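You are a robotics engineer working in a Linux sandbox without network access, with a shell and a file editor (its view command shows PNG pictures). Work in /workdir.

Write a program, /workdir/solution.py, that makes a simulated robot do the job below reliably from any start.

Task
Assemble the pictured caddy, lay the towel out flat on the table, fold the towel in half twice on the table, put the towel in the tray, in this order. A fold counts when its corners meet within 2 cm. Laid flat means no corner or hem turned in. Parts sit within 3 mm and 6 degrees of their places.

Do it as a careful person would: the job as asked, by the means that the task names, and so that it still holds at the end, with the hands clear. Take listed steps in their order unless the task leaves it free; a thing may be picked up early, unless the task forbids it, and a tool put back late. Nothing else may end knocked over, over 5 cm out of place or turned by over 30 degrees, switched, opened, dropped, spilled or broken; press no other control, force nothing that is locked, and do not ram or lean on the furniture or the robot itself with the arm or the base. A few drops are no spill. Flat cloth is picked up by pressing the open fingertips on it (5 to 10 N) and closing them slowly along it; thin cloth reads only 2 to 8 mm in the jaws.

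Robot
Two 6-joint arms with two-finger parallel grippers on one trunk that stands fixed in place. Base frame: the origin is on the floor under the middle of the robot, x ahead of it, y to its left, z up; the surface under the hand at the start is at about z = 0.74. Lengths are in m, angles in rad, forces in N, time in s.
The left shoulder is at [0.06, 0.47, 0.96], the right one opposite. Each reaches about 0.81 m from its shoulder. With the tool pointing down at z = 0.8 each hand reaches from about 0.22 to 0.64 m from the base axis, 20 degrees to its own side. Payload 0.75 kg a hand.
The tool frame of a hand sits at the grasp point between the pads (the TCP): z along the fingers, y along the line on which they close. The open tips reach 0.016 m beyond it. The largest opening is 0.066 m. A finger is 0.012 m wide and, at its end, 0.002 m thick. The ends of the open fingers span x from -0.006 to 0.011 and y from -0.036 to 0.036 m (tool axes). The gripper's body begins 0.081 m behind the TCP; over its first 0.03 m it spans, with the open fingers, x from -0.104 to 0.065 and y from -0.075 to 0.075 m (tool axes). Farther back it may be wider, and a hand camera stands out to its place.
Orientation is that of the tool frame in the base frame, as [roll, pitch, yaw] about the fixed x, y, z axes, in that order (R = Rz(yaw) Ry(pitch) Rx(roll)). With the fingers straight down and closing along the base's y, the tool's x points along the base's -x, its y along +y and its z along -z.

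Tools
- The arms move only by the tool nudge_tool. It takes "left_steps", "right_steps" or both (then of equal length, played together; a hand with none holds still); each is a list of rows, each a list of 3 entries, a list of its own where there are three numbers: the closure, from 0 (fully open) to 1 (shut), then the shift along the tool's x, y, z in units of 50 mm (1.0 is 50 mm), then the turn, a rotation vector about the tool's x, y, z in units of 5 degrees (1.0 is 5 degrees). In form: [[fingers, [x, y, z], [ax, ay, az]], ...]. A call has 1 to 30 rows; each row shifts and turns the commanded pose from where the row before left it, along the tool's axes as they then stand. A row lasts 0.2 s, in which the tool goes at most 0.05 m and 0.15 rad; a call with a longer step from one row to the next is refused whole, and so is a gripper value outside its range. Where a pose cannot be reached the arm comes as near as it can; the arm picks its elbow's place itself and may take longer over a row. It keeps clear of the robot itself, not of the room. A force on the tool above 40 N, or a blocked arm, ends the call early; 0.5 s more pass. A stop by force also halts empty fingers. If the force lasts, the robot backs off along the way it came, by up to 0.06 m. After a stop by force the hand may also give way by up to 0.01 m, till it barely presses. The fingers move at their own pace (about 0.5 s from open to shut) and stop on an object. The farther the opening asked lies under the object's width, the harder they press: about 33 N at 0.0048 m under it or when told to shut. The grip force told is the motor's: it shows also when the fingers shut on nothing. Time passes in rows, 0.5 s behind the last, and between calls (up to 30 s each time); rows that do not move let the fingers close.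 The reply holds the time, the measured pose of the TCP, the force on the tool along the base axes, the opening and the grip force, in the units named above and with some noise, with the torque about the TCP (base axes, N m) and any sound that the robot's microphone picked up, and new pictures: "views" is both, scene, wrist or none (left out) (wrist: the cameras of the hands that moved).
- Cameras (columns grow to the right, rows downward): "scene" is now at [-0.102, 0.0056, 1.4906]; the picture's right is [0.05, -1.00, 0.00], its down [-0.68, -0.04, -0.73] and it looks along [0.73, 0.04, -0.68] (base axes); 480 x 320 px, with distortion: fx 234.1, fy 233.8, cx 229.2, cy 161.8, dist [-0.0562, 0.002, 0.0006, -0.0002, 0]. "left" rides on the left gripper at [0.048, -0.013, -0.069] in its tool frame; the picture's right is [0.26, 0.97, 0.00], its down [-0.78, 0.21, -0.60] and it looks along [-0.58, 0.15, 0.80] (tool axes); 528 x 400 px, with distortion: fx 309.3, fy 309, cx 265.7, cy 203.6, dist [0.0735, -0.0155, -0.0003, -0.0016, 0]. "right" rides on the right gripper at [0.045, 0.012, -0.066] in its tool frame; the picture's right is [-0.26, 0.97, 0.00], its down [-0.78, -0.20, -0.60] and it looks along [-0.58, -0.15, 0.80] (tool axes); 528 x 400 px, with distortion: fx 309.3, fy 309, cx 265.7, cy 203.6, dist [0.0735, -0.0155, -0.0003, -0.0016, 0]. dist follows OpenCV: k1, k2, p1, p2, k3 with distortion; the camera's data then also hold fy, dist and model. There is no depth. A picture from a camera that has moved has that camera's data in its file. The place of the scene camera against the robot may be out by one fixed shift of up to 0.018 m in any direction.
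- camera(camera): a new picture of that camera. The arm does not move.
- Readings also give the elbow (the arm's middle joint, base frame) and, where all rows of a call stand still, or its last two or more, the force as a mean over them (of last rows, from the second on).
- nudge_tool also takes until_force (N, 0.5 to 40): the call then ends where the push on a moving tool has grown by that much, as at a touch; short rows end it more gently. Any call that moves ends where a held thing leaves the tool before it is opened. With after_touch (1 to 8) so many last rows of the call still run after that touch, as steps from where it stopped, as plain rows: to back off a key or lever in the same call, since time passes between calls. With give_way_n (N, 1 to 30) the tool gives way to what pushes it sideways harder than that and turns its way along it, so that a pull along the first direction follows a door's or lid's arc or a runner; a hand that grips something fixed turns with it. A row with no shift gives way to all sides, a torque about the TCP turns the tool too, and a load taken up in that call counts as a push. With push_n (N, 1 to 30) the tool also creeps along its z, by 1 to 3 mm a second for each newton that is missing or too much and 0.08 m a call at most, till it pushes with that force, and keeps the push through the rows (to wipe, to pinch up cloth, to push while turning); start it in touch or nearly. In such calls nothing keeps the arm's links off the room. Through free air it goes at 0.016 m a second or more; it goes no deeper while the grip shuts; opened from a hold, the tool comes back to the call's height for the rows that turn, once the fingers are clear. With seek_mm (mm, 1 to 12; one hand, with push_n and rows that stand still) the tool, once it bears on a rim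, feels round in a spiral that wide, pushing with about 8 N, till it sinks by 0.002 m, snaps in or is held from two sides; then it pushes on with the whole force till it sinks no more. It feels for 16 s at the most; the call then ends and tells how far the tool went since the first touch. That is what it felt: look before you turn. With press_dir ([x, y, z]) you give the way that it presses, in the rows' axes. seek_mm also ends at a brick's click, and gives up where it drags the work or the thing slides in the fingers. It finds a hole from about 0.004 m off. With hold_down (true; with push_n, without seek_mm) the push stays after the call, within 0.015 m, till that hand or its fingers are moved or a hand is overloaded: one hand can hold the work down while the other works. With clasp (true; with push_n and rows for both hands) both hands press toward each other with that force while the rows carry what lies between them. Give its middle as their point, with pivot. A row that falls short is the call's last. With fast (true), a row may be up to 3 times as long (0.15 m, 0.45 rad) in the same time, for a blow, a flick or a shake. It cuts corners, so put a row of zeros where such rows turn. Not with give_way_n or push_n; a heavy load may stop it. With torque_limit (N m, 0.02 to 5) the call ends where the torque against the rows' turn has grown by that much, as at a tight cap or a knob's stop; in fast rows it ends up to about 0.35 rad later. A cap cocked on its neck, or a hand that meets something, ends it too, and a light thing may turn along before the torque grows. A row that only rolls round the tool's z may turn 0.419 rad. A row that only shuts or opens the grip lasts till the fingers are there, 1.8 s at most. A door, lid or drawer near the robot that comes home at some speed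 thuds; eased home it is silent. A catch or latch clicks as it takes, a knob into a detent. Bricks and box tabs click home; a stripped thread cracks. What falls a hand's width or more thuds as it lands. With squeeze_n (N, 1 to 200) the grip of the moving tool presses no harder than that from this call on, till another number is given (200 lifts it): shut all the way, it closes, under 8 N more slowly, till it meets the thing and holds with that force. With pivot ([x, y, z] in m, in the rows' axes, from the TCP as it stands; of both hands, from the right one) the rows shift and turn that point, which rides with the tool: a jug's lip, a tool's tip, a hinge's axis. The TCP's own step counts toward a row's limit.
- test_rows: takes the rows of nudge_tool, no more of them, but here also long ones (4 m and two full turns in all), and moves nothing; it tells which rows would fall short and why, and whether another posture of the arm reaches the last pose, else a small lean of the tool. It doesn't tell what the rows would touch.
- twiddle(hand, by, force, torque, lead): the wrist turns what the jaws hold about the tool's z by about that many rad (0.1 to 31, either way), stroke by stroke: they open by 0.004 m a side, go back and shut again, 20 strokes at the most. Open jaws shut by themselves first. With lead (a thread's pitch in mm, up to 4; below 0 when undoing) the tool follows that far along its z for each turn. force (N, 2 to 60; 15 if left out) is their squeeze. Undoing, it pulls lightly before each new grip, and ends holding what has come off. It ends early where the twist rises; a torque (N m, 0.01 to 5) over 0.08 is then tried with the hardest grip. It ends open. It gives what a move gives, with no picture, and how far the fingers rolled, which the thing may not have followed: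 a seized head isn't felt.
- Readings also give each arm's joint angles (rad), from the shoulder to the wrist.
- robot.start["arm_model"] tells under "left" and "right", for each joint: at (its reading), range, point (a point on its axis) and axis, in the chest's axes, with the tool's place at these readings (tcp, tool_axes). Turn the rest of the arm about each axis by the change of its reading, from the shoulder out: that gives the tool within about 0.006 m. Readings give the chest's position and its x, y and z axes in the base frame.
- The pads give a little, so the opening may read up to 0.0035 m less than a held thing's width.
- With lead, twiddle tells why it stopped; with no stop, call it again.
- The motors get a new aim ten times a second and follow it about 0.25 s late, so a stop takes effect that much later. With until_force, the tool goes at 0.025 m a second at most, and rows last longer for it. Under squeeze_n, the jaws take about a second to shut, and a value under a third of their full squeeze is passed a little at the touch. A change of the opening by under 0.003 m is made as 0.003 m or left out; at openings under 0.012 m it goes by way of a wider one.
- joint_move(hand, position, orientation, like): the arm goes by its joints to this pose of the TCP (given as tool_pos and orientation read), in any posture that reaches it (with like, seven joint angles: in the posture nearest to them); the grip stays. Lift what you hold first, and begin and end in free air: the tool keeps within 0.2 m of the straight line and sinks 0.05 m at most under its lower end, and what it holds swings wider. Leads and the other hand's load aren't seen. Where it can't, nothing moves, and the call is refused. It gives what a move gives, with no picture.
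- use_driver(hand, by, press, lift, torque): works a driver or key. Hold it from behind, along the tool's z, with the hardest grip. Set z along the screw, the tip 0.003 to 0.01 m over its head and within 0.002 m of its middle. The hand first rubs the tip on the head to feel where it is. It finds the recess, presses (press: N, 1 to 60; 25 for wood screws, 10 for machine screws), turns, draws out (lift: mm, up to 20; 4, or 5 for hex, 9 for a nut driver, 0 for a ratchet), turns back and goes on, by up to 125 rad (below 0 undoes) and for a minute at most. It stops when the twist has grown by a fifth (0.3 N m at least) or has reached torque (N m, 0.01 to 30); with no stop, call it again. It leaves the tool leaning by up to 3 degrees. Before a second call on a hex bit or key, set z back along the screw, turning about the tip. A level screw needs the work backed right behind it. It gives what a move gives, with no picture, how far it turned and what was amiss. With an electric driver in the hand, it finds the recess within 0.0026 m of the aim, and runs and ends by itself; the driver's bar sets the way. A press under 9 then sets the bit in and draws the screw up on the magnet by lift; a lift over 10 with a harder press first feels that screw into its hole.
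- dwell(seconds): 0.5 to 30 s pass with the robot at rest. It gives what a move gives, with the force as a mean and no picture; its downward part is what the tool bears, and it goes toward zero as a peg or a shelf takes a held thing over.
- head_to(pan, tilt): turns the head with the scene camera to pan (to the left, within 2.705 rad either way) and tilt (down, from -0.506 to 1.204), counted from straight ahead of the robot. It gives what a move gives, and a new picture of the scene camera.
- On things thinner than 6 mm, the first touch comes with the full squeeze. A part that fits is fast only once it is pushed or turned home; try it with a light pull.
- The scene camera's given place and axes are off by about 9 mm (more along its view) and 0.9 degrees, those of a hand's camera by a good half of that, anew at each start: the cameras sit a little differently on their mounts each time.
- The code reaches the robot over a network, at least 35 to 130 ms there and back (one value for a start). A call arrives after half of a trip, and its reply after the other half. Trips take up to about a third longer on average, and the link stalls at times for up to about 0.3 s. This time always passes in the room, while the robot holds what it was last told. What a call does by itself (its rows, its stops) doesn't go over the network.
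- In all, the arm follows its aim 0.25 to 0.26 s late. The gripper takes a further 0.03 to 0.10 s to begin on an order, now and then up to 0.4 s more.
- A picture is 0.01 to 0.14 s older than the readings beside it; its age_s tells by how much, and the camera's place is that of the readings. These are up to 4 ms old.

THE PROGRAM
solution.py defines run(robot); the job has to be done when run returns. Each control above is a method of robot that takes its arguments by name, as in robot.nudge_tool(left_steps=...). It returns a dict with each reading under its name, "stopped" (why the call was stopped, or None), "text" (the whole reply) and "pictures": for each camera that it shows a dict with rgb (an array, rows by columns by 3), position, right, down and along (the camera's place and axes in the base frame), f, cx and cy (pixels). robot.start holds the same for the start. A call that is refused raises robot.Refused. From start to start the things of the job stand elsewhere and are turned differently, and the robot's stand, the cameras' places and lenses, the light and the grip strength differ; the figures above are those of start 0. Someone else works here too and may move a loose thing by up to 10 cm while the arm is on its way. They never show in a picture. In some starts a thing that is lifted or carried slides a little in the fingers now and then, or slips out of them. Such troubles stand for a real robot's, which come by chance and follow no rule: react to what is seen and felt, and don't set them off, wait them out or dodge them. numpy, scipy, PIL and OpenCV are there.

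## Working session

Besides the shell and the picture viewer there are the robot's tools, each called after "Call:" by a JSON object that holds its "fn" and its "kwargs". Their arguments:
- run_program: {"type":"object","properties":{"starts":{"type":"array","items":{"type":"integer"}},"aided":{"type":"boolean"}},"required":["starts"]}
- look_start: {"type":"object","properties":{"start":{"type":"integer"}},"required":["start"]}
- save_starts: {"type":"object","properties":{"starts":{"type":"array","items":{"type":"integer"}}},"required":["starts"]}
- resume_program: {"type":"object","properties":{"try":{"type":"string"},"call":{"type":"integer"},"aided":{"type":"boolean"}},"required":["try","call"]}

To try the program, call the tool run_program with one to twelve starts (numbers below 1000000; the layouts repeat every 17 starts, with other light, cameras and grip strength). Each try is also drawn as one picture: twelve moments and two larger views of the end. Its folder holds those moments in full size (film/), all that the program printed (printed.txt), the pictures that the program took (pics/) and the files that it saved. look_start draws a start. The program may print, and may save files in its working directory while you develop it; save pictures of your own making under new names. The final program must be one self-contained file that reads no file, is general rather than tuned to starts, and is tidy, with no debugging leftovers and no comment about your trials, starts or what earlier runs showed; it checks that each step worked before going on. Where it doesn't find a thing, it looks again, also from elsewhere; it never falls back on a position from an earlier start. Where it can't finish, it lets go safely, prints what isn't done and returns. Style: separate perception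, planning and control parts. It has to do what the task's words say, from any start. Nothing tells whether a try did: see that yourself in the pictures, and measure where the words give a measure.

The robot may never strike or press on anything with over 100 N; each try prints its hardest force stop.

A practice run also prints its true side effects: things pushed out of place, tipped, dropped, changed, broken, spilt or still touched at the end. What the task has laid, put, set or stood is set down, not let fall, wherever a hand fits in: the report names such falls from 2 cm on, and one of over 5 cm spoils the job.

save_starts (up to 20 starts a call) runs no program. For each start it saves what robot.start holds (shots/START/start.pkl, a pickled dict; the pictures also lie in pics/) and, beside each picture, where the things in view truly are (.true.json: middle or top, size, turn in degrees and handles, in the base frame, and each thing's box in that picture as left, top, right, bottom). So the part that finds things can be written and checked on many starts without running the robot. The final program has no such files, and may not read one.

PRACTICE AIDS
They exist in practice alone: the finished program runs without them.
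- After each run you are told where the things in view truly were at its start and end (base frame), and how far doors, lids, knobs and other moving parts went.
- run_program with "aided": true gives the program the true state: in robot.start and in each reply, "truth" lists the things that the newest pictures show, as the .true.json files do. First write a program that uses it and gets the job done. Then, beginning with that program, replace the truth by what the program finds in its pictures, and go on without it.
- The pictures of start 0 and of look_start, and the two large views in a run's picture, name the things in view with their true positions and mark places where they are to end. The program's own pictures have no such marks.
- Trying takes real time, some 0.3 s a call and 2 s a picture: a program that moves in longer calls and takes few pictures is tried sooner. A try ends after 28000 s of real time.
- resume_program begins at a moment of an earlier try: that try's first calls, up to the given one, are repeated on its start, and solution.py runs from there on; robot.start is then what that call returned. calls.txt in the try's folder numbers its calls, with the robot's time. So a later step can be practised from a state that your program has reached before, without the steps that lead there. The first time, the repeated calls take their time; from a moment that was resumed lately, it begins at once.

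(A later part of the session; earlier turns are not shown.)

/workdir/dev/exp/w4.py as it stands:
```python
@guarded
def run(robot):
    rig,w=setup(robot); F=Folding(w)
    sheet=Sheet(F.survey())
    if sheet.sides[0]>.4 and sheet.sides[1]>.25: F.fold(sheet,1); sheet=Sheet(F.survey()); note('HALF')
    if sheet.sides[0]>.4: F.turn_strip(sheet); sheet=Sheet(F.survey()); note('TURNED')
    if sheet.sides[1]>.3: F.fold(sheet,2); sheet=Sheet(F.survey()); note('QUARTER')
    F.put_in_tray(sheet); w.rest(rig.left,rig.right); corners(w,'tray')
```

View /workdir/view/a.png

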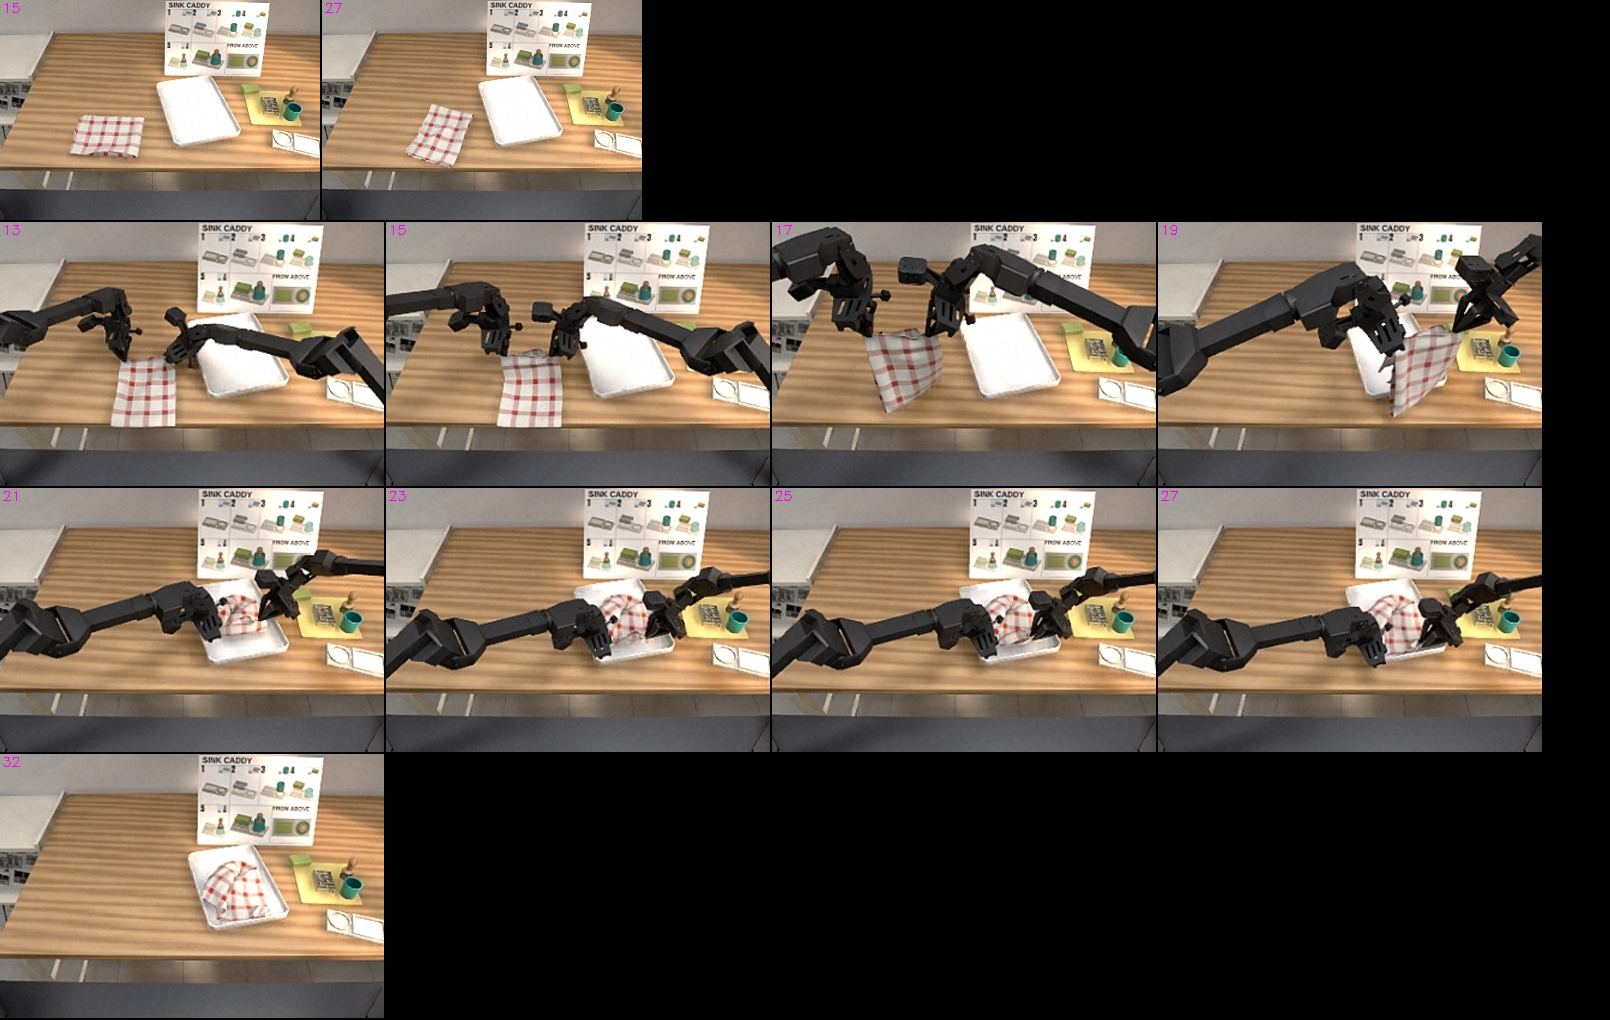

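```bash
cd /workdir; wc -l src/* dev/exp/w5.py dev/exp/w4.py
```

```text
    26 src/00_head.py
   170 src/10_geometry.py
   418 src/20_fit.py
   144 src/22_things.py
   134 src/23_parts.py
   194 src/24_cloth.py
   155 src/30_planning.py
    22 src/32_lane.py
   148 src/34_grasps.py
   252 src/40_control.py
    92 src/42_cloth.py
    65 src/50_task.py
   261 src/52_caddy.py
   361 src/54_towel.py
    32 dev/exp/w5.py
     8 dev/exp/w4.py
  2482 total
```

```bash
cd /workdir; cat src/54_towel.py
```

```text
# ======================================================================================
# The task: the towel
# ======================================================================================

ROUNDS = 12
OFF_CLOTH = 0.006   # how far beyond an edge the outer finger is set down
INSET = 0.017       # how far from its end a hem is pinched
IN_FINGERS = 0.02   # about so much of an edge stands up between the fingers
TILTS = {1: 0.03, 2: 0.1, 4: 0.16}      # by layers: the tilt that brings the outer finger to the table
OPENINGS = {1: 0.03, 2: 0.032, 4: 0.042}
HANG = TOWEL_WIDTH - IN_FINGERS

# The yaws of the left and the right hand on a hem, by the way that their cameras face. A hand is
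# slimmer on its camera's side: it can lean farther that way, and come nearer to the other hand.
OUTWARD, RIGHTWARD, LEFTWARD = (-np.pi / 2, np.pi / 2), (np.pi / 2, np.pi / 2), (-np.pi / 2, -np.pi / 2)


def apart(span, facing):
    """How far each hand leans away from the other if their fingers are this near to each other."""
    lean = float(np.clip(10 * (0.195 - span), 0, 0.55))
    return lean * (facing == LEFTWARD), lean * (facing == RIGHTWARD)


class TowelHands:
    """The ways in which the two hands look at the towel, take it, carry it and let it go."""

    def __init__(self, place):
        self.place, self.rig = place, place.rig
        self.arms = self.left, self.right = place.rig.left, place.rig.right
        self.lane = Lane(place.near_edge, place.left_edge, place.tray)
        self.facing = OUTWARD

    @property
    def span(self):
        return length(self.left.tips - self.right.tips)

    def outline(self):
        return Outline([self.rig.look()], self.lane.chart, self.place.bare)

    def survey(self):
        self.place.rest(*self.arms)
        return self.outline()

    def close_up(self, view, place):
        return Outline([view], Chart(place - 0.12, place + 0.12, 0.001), self.place.bare)

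    def look_closely(self, poses):
        """Outlines that some hands see from just behind their poses."""
        motions = [arm.plan().swing(backed_off(arm.model, tool, 0.12), 0.25, opening=OPENING) for arm, tool in poses.items()]
        return [self.close_up(view, fingertips(tool)) for view, tool in zip(self.rig.play(*motions, look=True), poses.values())]

    def edge_pinch(self, arm, outline, inner, axis, widest, layers=1, **limits):
        """The pose that has the outer finger on the table beside the cloth, for a line through `inner`."""
        options = []
        for cost, way in swerves(axis, widest):
            fingers = outline.border(inner, way) + np.outer([-OFF_CLOTH, OPENINGS[layers] - OFF_CLOTH], heading(way)[:2])
            if self.place.bare(fingers, 0.018).all():
                options.append((cost, fingers.mean(0), way))
        return pinch_pose(arm.model, options, TABLE + 0.0005 * layers, TILTS[layers], OPENINGS[layers] / 2 + 0.008, **limits)

    def tip_pinch(self, arm, tip, outline):
        return self.edge_pinch(arm, outline, tip.inside(0.024), tip.inward, 1.5)

    def can_take(self, arm, tip, outline):
        with contextlib.suppress(Failure):
            return self.tip_pinch(arm, tip, outline) is not None
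        return False

    def take_tip(self, arm, tip, outline):
        """Pinches up a tip of the towel."""
        for _ in range(3):
            outline, = self.look_closely({arm: self.tip_pinch(arm, tip, outline)})
            tip = outline.tip_toward(tip.inward + np.pi, tip.place, 0.05)
            pinch(self.rig, {arm: self.tip_pinch(arm, tip, outline)}, OPENINGS[1])
            if arm.holds:
                return
        raise Failure("a tip of the towel could not be pinched up")

    def take_side(self, outline, corners, layers=1, facing=OUTWARD):
        """Pinches up the near side of the towel at its left and right corner. Returns where these lay."""
        yaw = bearing(corners[0] - corners[1]) - np.pi / 2
        inward = {self.left: yaw - np.pi / 2, self.right: yaw + np.pi / 2}
        corners, outlines = dict(zip(self.arms, corners)), dict.fromkeys(self.arms, outline)
        self.facing, yaws = facing, dict(zip(self.arms, yaw + np.array(facing)))
        leans = dict(zip(self.arms, apart(length(corners[self.left] - corners[self.right]) - 2 * INSET, facing)))

        def grasp(arm):
            inset = INSET + 0.008 * (layers == 2 and arm is self.right)
            inner = corners[arm] + (INSET * heading(yaw) + inset * heading(inward[arm]))[:2]
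            return self.edge_pinch(arm, outlines[arm], inner, yaw, 0.6, layers, like=yaws[arm], least_lean=leans[arm] or -0.75)

        for _ in range(3):
            arms = [arm for arm in self.arms if not arm.holds]
            outlines.update(zip(arms, self.look_closely({arm: grasp(arm) for arm in arms})))
            for arm in arms:
                corners[arm] = outlines[arm].corner(corners[arm], yaw + np.pi, inward[arm] + np.pi)
            pinch(self.rig, {arm: grasp(arm) for arm in arms}, OPENINGS[layers])
            if self.left.holds and self.right.holds:
                return np.array(list(corners.values()))
        raise Failure("a side of the towel could not be pinched up")

    def along(self, stations, middle, span):
        """Places for both hands at stations (ahead, height) of the lane."""
        return [[self.lane.at(ahead, middle + side * span / 2, height) for side in (1, -1)] for ahead, height in stations]

    def carry_both(self, pairs, speed=0.15, landing=False, **options):
        """Carries a hem through pairs of places for the left and the right hand. For a landing,
        the fingertips end level."""
        routes, rotations = dict(zip(self.arms, zip(*pairs))), {}
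        for arm, facing, lean in zip(self.arms, self.facing, apart(self.span, self.facing)):
            yaws = [bearing(a - b) - np.pi / 2 + facing for a, b in pairs]
            rotations[arm] = [pointing_down(yaw, lean, yaw) for yaw in yaws]
            if landing:
                end = routes[arm][-1]
                ways = [(cost, end, way) for cost, way in swerves(yaws[-1] + np.pi / 2, 0.7)]
                rotations[arm][-1] = pinch_pose(arm.model, ways, end[2], like=yaws[-1], least_lean=lean or -0.75)[:3, :3]
        return carry(self.rig, routes, speed, rotations, **options)

    def farthest(self, across, height):
        """How far ahead in the lane the right hand gets."""
        rotation = pointing_down(self.lane.yaw + np.pi / 2)
        for ahead in np.arange(0.34, 0.1, -0.005):
            joints = reaching(self.right.model, self.lane.at(ahead, across, height), rotation)
            if joints is not None and stretch(joints) < 0.593:
                return ahead
        return 0.1

    def let_go(self):
        """Lowers whatever the hands hold onto the free table and takes them away."""
        holding = [arm for arm in self.arms if arm.holds and arm.tips[2] > TABLE + 0.05]
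        with contextlib.suppress(Failure):
            if len(holding) == 2:
                self.carry_both(self.along([(0.08, 0.4), (0.2, 0.04)], 0.2, min(self.span, 0.4)))
            elif holding:
                arm, (ahead, across) = holding[0], (0.3, 0.24) if self.left.holds else (0.15, 0.1)
                route = [point(arm.tips, TABLE + 0.45), self.lane.at(0.13, across, 0.5), self.lane.at(ahead, across, 0.04)]
                carry(self.rig, {arm: route})
        low = [arm for arm in self.arms if arm.opening < OPENING or arm.tips[2] < TABLE + 0.1]
        if low:
            release(self.rig, low, OPENING)
        self.place.rest(*self.arms)


class Spreading(TowelHands):
    """Takes the towel from a heap to lying flat, with a long hem near the robot."""

    def free_corner(self, outline):
        """The tip of the heap that looks most like a corner of the towel, and the outline that shows it."""
        middle = point(outline.contour.mean(0), TABLE)
        views = [self.rig.look()] + self.place.survey(self.left, [middle], middle + [-0.1, -0.05, 0.36],
                                                      middle + [0.03, 0.08, 0.42], 2)
        outline = Outline(views, self.lane.chart, self.place.bare)
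        tips = sorted(outline.tips(0.04, 2.6), key=lambda tip: abs(tip.angle - np.pi / 2) + 150 * tip.roughness
                      - 6 * length(tip.place - middle[:2]))
        for tip in tips:
            if self.can_take(self.left, tip, outline):
                return tip, outline
        raise Failure("the towel shows no tip to take it by")

    def trail(self):
        """Hangs the towel from the left hand and trails it over the table, till its tail lies where
        the right hand can take it. Returns the tail, and the outline that shows it."""
        arm, lane, way = self.left, self.lane, heading(0.25)
        start, run = lane.at(-0.01, 0.03), 0.37
        for _ in range(4):
            carry(self.rig, {arm: [arm.tips + 0.12 * UP]}, 0.2, {arm: [arm.tool[:3, :3]]})
            hanging = arm.plan().reach(start + 0.57 * UP, pointing_down(bearing(way) - np.pi / 2))
            self.rig.play(arm.plan().swing(hanging, 0.25).wait(2))
            carry(self.rig, {arm: [start + ahead * way + height * UP for ahead, height in ((0.05, 0.55), (0.21, 0.43), (run, 0.36))]})
            outline = self.outline()
            tail = outline.tip_toward(bearing(-way))
            if self.hangs_short(tail) or self.can_take(self.right, tail, outline):
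                return tail, outline
            miss = [0.08, 0.05] - lane.local(tail.place)
            start, run = start + np.clip(miss[1], -0.04, 0.06) * heading(lane.yaw + np.pi / 2), run + np.clip(miss[0], -0.04, 0.06)
        raise Failure("the towel's tail did not come within reach")

    def hangs_short(self, tail):
        """The tail of a hanging towel is a corner, and it lies far off only if the hand holds one too."""
        return length(tail.place - self.left.tips[:2]) < 0.22

    def take_diagonal(self, tip, outline):
        """Takes one corner with the left hand and the opposite one with the right."""
        for _ in range(3):
            self.take_tip(self.left, tip, outline)
            tip, outline = self.trail()
            if not self.hangs_short(tip):
                return self.take_tip(self.right, tip, outline)
            carry(self.rig, {self.left: [self.lane.at(0.4, 0.24, 0.03)]})
            release(self.rig, [self.left])
        raise Failure("no corner of the towel was caught")

    def lay_diagonal(self, middle):
        """Lays the towel down doubled along its diagonal, so that its other two corners lie out as
        peaks. Returns the peak of the upper layer, and the outline that shows it."""
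        lane, span = self.lane, 0.49
        far = min(0.28, self.farthest(middle - span / 2, 0.09) - 0.03)
        self.carry_both(self.along([(0.12, 0.3), (0.0, 0.31), (0.1, 0.25), (far - 0.07, 0.17), (far, 0.09)], middle, span))
        outline = self.outline()
        peaks = [tip for tip in outline.tips(0.045) if np.cos(tip.inward) > 0.5
                 and (np.abs(lane.local(tip.place) - [0.0, middle]) < [far - 0.1, 0.2]).all()]
        peaks = sorted(sorted(peaks, key=lambda tip: tip.place[0])[:2], key=lambda tip: -tip.place[1])
        if not peaks:
            raise Failure("the towel did not open along its diagonal")
        return peaks[0 if len(peaks) == 1 or uppermost_peak(outline, *peaks) else 1], outline

    def take_long_hem(self):
        """From the diagonal to a long hem: the hand that is nearer to the upper peak lets go and
        takes that. Returns how far the hands may then part."""
        self.facing = OUTWARD
        self.carry_both([[self.lane.at(0.2, 0.33, 0.4), self.lane.at(0.06, -0.02, 0.26)]], 0.2)
        middle = np.clip(0.25 - self.lane.frame[1, 3], 0.15, 0.2)
        for shift in (0.0, 0.04):
            peak, outline = self.lay_diagonal(middle - shift)
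            arm, other = sorted(self.arms, key=lambda arm: length(arm.tips[:2] - peak.place))
            if self.can_take(arm, peak, outline):
                ahead, across = self.lane.local(arm.tips)
                carry(self.rig, {arm: [self.lane.at(ahead - 0.04, np.clip(across, 0.0, 0.41), 0.03)]})
                release(self.rig, [arm])
                self.take_tip(arm, peak, outline)
                return min(0.42, length(arm.tips - other.tips) + 0.02)
        raise Failure("the towel's upper peak did not come within reach")

    def turn_hem_in(self, span):
        """Lays the towel, held by a long hem, so that its free hem lies near the robot."""
        middle = TOWEL_LENGTH / 2
        far = min(0.26, self.farthest(middle - span / 2, 0.05))
        above = self.along([(0.12, HANG + 0.06)], middle, span)[0]
        self.carry_both([[point(arm.tips + 0.3 * (place - arm.tips), TABLE + 0.17) for arm, place in zip(self.arms, above)],
                         above] + self.along([(0.04, HANG + 0.06)], middle, span), 0.2)
        self.carry_both(self.along([(0.05, HANG + 0.01), (0.13, 0.25), (far, 0.14), (far, 0.05)], middle, span))
        release(self.rig, self.arms)

    def fling_flat(self, span):
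        """Swings the hanging towel out, lands its free hem far away and draws it flat toward the robot."""
        middle, height = TOWEL_LENGTH / 2, HANG + 0.035
        far = min(0.33, self.farthest(middle - span / 2, height))
        self.carry_both(self.along([(0.11, 0.16), (far - 0.19, height)], middle, span), 0.2)
        self.carry_both(self.along([(far - 0.19, height), (far, height), (far, height - 0.01), (far - 0.04, 0.27), (0.19, 0.15)],
                                   middle, span), rows=(4, 2, 1, 1, 3), fast=True)
        self.carry_both(self.along([(0.08, 0.035), (0.055, 0.005)], middle, span), 0.12, landing=True)
        release(self.rig, self.arms)

    def lay_flat(self):
        """Works on the towel till it lies flat; returns its sheet."""
        relaid = 0
        for _ in range(ROUNDS):
            try:
                outline = self.survey()
                if lies_as(sheet := Sheet(outline), TOWEL_LENGTH, TOWEL_WIDTH):
                    return sheet
                corners = np.array([outline.tip_toward(self.lane.yaw + side * 2.4).place for side in (1, -1)])
                hem = length(corners[0] - corners[1])
                if outline.area < 0.45 * TOWEL_LENGTH * TOWEL_WIDTH or not 0.37 < hem < 0.5 or relaid == 4:
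                    relaid = 0
                    self.take_diagonal(*self.free_corner(outline))
                    self.turn_hem_in(self.take_long_hem())
                    continue
                relaid += 1
                self.take_side(outline, corners)
                if hem > TOWEL_LENGTH - 0.03:
                    self.fling_flat(self.span - 0.003)
                else:
                    self.turn_hem_in(self.span)
            except Failure as failure:
                report(failure)
                self.let_go()
        raise Failure("the towel could not be laid flat")


def report(failure):
    print("trying again:", failure)


def lies_as(sheet, across, ahead):
    """Whether the sheet is a neat rectangle of this size."""
    return (np.abs(sheet.sides - [across, ahead] * 2).max() < 0.022 and sheet.flaw < 0.018
            and all(abs(tip.angle - np.pi / 2) < 0.45 and tip.bluntness < 0.008 for tip in sheet.tips))


class Folding(TowelHands):
    """Folds the flat towel twice and puts it in the tray."""

    def draw_in(self, half, middle, span):
        """Lifts the held side till the far one has come within the right hand's reach. Returns how
        far ahead the far side then lies."""
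        limit = self.farthest(middle - span / 2, 0.007) + IN_FINGERS
        far = min(0.035 + half, limit - 0.015)
        hands, lift = far - half - 0.02, 1.4 * half - 0.024
        self.carry_both(self.along([(hands, 0.4 * lift)], middle, span))
        for _ in range(3):
            self.carry_both(self.along([(hands, lift), (hands, half - 0.04)], middle, span))
            edge = self.outline().edge(self.lane.at(far, middle), self.lane.yaw, span / 2, 0.07)
            found = self.lane.local(crossing(edge, (self.lane.at(0, middle - span / 2)[:2], heading(self.lane.yaw)[:2])))[0]
            if found < limit:
                return found
            lift += found - far
        raise Failure("the towel's far side did not come within reach")

    def fold(self, sheet, layers):
        """Lays the near side on the far one."""
        half = (TOWEL_WIDTH if layers == 1 else TOWEL_LENGTH) / 2
        corners = self.take_side(sheet.outline, sheet.corners[:2], layers, OUTWARD if layers == 1 else RIGHTWARD)
        tips = np.array([arm.tips[:2] for arm in self.arms])
        insets = (tips - corners) @ heading(sheet.yaw + np.pi / 2)[:2]
        middle, span = self.lane.local(tips.mean(0))[1], self.span - 0.002
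        far = self.draw_in(half, middle, span)
        views = [self.rig.look()]
        self.carry_both(self.along([(far - 0.12, 0.075)], middle, span), 0.12)
        guesses = np.array(self.along([(far, 0)], middle, sheet.sides[2])[0])[:, :2]
        goals = Outline(views + [self.rig.look()], self.lane.chart, self.place.bare).far_corners(guesses, self.lane.yaw)
        across = unit(goals[0] - goals[1])
        ahead = np.array([across[1], -across[0]])
        goals += np.outer(insets, across) - (IN_FINGERS + 0.004) * ahead
        self.carry_both([[point(goal - back * ahead, TABLE + height) for goal in goals]
                         for back, height in ((0.025, 0.035), (0.0, 0.004 + 0.003 * layers))], 0.1, landing=True)
        release(self.rig, self.arms)

    def turn_round(self, sheet, spots, angle, goal):
        """Turns the towel on the table by a quarter turn, with the hands pressed on two spots of it
        (counted from its middle). The right hand goes straight to its goal."""
        start = point(sheet.corners.mean(0), TABLE) + rot_z(sheet.yaw) @ point(spots[1], 0)
        lever = point(np.subtract(*spots), 0)
        shares, near = np.linspace(0, 1, 25), length(lever) < 0.2
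        rights = [start + share * (goal - start) + 0.004 * UP for share in shares]
        yaws = sheet.yaw + shares * (self.lane.yaw + angle - sheet.yaw)
        drag(self.rig, {self.left: [right + rot_z(yaw) @ lever for right, yaw in zip(rights, yaws)], self.right: rights},
             {self.left: pointing_down(1.3 if near else -0.6), self.right: pointing_down(1.3, 0.5 * near, 1.3)})

    def turn_strip(self, sheet):
        """Turns the once folded towel lengthwise. The left hand presses as near to its end as it
        can follow, and the towel ends as far left as the right hand can fold it."""
        border = next((across for across in np.arange(0.12, 0.01, -0.01) if self.farthest(across + INSET, 0.007) > 0.255), 0.01)
        goal, rotation = self.lane.at(0.07, border + 0.047), pointing_down(-0.6)
        for lever in np.arange(0.38, 0.25, -0.005):
            joints = reaching(self.left.model, goal + rot_z(self.lane.yaw) @ [lever, 0.035, 0], rotation)
            if joints is not None and stretch(joints) < 0.594:
                break
        self.turn_round(sheet, ([0.0, lever - 0.19], [0.035, -0.19]), -np.pi / 2, goal)

    def put_in_tray(self, sheet):
        """Lifts the folded towel by the middle of its closed side and draws it over the tray's near rim."""
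        arm, tray, outline = self.right, self.place.tray.pose(), sheet.outline
        inner = sheet.corners[:2].mean(0) + INSET * heading(sheet.yaw)[:2]
        for _ in range(3):
            outline, = self.look_closely({arm: self.edge_pinch(arm, outline, inner, sheet.yaw, 0.15, 4, like=np.pi / 2)})
            pinch(self.rig, {arm: self.edge_pinch(arm, outline, inner, sheet.yaw, 0.15, 4, like=np.pi / 2)}, OPENINGS[4])
            if arm.holds:
                break
        else:
            raise Failure("the folded towel could not be pinched up")
        hang, end = sheet.sides[1] - IN_FINGERS, sheet.sides[1] / 2 - IN_FINGERS
        lift = [arm.tips + ahead * heading(sheet.yaw) + height * UP for ahead, height in ((0.04, 0.1), (0.1, hang + 0.06))]
        carry(self.rig, {arm: lift}, 0.12)
        self.rig.look()
        stations = (-0.2, hang + 0.06), (-0.2, hang + 0.015), (-0.08, hang - 0.02), (end - 0.05, 0.1), (end - 0.01, 0.045), (end, 0.012)
        rotation = pointing_down(self.place.tray.yaw + np.pi / 2)
        for x, height in stations:
            carry(self.rig, {arm: [apply(tray, [x, 0, height])]}, 0.12, {arm: [rotation]})
            self.rig.look()
        release(self.rig, [arm])
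```

```bash
cd /workdir; cat src/42_cloth* src/32_lane* dev/exp/w5.py
```

```text
# ======================================================================================
# Control: handling cloth
# ======================================================================================

PINCH_FORCE = 7.0
FRICTION_READING = 4.5  # what the joints' friction adds to the reading of a downward push


def press_down(rig, poses, opening, force=PINCH_FORCE):
    """Sets the fingers of some arms down at their poses, till each bears on the table with a force."""
    motions = []
    for arm, tool in poses.items():
        motion = arm.plan().line(shifted(tool, 0.025 * UP), opening=opening).line(shifted(tool, 0.002 * UP), 0.04)
        motions.append(motion.wait(1, press=force + 3).wait(1))
    for _ in range(4):
        rig.play(*motions)
        missing = {motion.arm: force + FRICTION_READING - motion.arm.read("mean force")[2] for motion in motions}
        motions = [arm.plan().wait(1, press=arm.press + 0.7 * lack).wait(1) for arm, lack in missing.items() if lack > 1.5]
        if not motions:
            return


def sweeping(arm, tool, opening, press):
    """A motion that shuts the fingers of a tilted hand so that the higher one stays where it presses
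    on the cloth, while the lower one sweeps over the table and turns the edge up against it."""
    side, tilt = np.sign(tool[2, 1]), abs(tool[2, 1])
    arm.opening = width = arm.width
    start, motion = arm.tool, arm.plan().wait(1, press=press)
    pivot, axis = apply(start, [0, side * width / 2, FINGER_TIP]), unit(np.cross(side * tool[:3, 1], UP))
    for gap in np.linspace(width, 0, int(width / 0.005) + 2)[1:]:
        more = tilt * opening * (1 / max(gap, opening / 2) - 1 / max(width, opening / 2))
        rotation = turn(more * axis) @ start[:3, :3]
        motion.line(pose(rotation, pivot - rotation @ [0, side * gap / 2, FINGER_TIP]), rows=1, opening=gap)
    return motion


def pinch(rig, poses, opening):
    """Presses the open fingers of some arms down astride an edge of the cloth, shuts them slowly
    and eases off. Cloth that slides on the fingers meanwhile ends a call, which is then taken up again."""
    press_down(rig, poses, opening)
    presses = {arm: arm.press for arm in poses}
    for _ in range(4):
        with contextlib.suppress(Stopped):
            if sweeps := [sweeping(arm, tool, opening, presses[arm]) for arm, tool in poses.items() if arm.width > 0.012]:
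                rig.play(*sweeps)
            break
    rig.grip(list(poses), 0.0, 1)
    lifted = {arm: shifted(arm.tool, 0.012 * UP) for arm in poses}
    for _ in range(2):
        with contextlib.suppress(Stopped):
            return rig.play(*[arm.plan().wait(1, press=0).line(tool, 0.06) for arm, tool in lifted.items()])


def carry(rig, routes, speed=0.15, rotations=None, rows=None, **options):
    """Takes the fingertips of some arms through their routes' places, in step. `rotations` lists
    for an arm the tool's rotation at each place, and `rows` the length of each leg. Fails if cloth
    is lost on the way."""
    motions, holding = [arm.plan() for arm in routes], [arm for arm in routes if arm.holds]
    for leg, places in enumerate(zip(*routes.values())):
        wanted = [rotations[arm][leg] if rotations else pointing_down(upright_yaw(arm.tool)) for arm in routes]
        seconds = max(max(length(place - fingertips(motion.tool)) / speed, motion.turn_to(place, rotation) / 0.7)
                      for motion, place, rotation in zip(motions, places, wanted))
        for motion, place, rotation in zip(motions, places, wanted):
            motion.carry(place, rows[leg] if rows else int(seconds / ROW_TIME) + 1, rotation)
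    views = rig.play(*motions, **options)
    if not all(arm.holds for arm in holding):
        raise Failure("the towel slipped out of the fingers")
    return views


def release(rig, arms, opening=0.03):
    """Opens the fingers and draws them up."""
    rig.grip(arms, opening, 1)
    carry(rig, {arm: [arm.tips + 0.06 * UP] for arm in arms}, rotations={arm: [arm.tool[:3, :3]] for arm in arms})


def drag(rig, paths, rotations):
    """Slides cloth over what it lies on, with the shut fingers of some arms pressed on it.
    The paths list a place for each row."""
    starts = {arm: arm.model.tool(arm.plan().reach(path[0], rotations[arm])) for arm, path in paths.items()}
    rig.play(*[arm.plan().goto(shifted(tool, 0.05 * UP), opening=0.0) for arm, tool in starts.items()])
    press_down(rig, starts, 0.0, 4.0)
    motions = []
    for arm, path in paths.items():
        motion, sunk = arm.plan(), arm.tips[2] - path[0][2]
        for place in path[1:]:
            joints = reaching(arm.model, place + sunk * UP, rotations[arm], motion.steps[-1][0])
            motion.add([motion.steps[-1][0] if joints is None else joints])
        motions.append(motion.wait(1, press=0))
    rig.play(*motions)
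    release(rig, list(paths), 0.0)
    rig.grip(list(paths), OPENING, 1)
# ======================================================================================
# Planning: where on the table the towel is worked on
# ======================================================================================

class Lane:
    """The free table left of the tray. Its frame lies on the table's near edge and on the lane's
    right border; places in it are given as (ahead, across, height)."""

    def __init__(self, near_edge, left_edge, tray):
        corner = crossing((near_edge.place[:2], near_edge.pose()[:2, 1]), (left_edge.place[:2], left_edge.pose()[:2, 1]))
        table = pose(rot_z(near_edge.yaw - np.pi), point(corner, TABLE))
        free = -apply(inverse(table) @ tray.pose(), TRAY.solids[0])[:, 1].max()
        self.width = min(free - 0.03, max(0.49, corner[1] - 0.02))
        self.frame = table @ pose(position=(0, -self.width, 0))
        self.yaw = bearing(self.frame[:3, 0])
        self.chart = Chart((corner[0] - 0.04, corner[1] - 0.95), (corner[0] + 0.7, corner[1] + 0.04), 0.002)

    def at(self, ahead, across, height=0.0):
        return apply(self.frame, [ahead, across, height])

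    def local(self, place):
        return apply(inverse(self.frame), point(place, TABLE))[:2]
TILTS[4]=.14; OPENINGS[4]=.032
def near_side(F,sheet):
    L,R=F.arms; yaw=sheet.yaw; corners={L:sheet.corners[0],R:sheet.corners[1]}; outlines=dict.fromkeys(F.arms,sheet.outline); inward={L:yaw-np.pi/2,R:yaw+np.pi/2}; F.facing=RIGHTWARD
    def grasp(arm):
        return F.edge_pinch(arm,outlines[arm],corners[arm]+(.02*heading(yaw)+(.022 if arm is L else .017)*heading(inward[arm]))[:2],yaw,.3,4,like=yaw+np.pi/2)
    outlines.update(zip(F.arms,F.look_closely({a:grasp(a) for a in F.arms}))) if 0 else None
    for a in (R,L):
        outlines[a],=F.look_closely({a:grasp(a)})
        corners[a]=outlines[a].corner(corners[a],yaw+np.pi,inward[a]+np.pi)
        pinch(F.rig,{a:grasp(a)},OPENINGS[4])
        if a is R: carry(F.rig,{R:[R.tips]},rotations={R:[pointing_down(yaw+np.pi/2,.65,yaw+np.pi/2)]})
@guarded
def run(robot):
    rig,w=setup(robot); F=Folding(w); tray=w.tray.pose(); L,R=F.arms
    sheet=Sheet(F.survey())
    for goal in (F.lane.at(.06,.08),F.lane.at(.21,.04)):
        c=F.lane.at(.12,.14) if goal[0]<.4 else F.lane.at(.15,.1)
        F.turn_round(sheet,([.06,.06],[-.06,-.06]),np.pi/2,c+rot_z(F.lane.yaw)@[.06,-.06,0]); sheet=Sheet(F.survey())
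    near_side(F,sheet)
    span=F.span-.002; hang=.215; a0,mid=F.lane.local((L.tips+R.tips)/2)
    F.carry_both(F.along([(a0+.03,.09)],mid,span),.1); corners(w,'low')
    F.carry_both(F.along([(a0+.1,hang+.05)],mid,span),.12); corners(w,'hang')
    def over(x,h): return np.array([apply(tray,[x,.015+s*span/2,h]) for s in (1,-1)])
    far=-.02; h=hang+.05
    F.carry_both([over(far-.17,h)],.15); corners(w,'front')
    F.carry_both([over(far-.17,h),over(far,h),over(far,h-.05),over(far-.02,.11),over(-.07,.06)],rows=(4,2,1,1,2),fast=True); corners(w,'flung')
    F.carry_both([over(-.09,.03),over(-.1,.012)],.1); corners(w,'down')
    rig.grip(F.arms,.014,2); corners(w,'open')
    carry(rig,{a:[a.tips-.025*tray[:3,0]] for a in F.arms},.05,{a:[a.tool[:3,:3]] for a in F.arms}); corners(w,'wiped')
    release(rig,F.arms,.014); w.rest(L,R); corners(w,'free')
    rig.grip([R],OPENING,1); peek(rig.right,w.tray.place-[.1,0,0],np.array([-.08,-.05,.2]))
    w.rest(rig.left,rig.right); note(rig.robot.truth['tray']['centre'])
```

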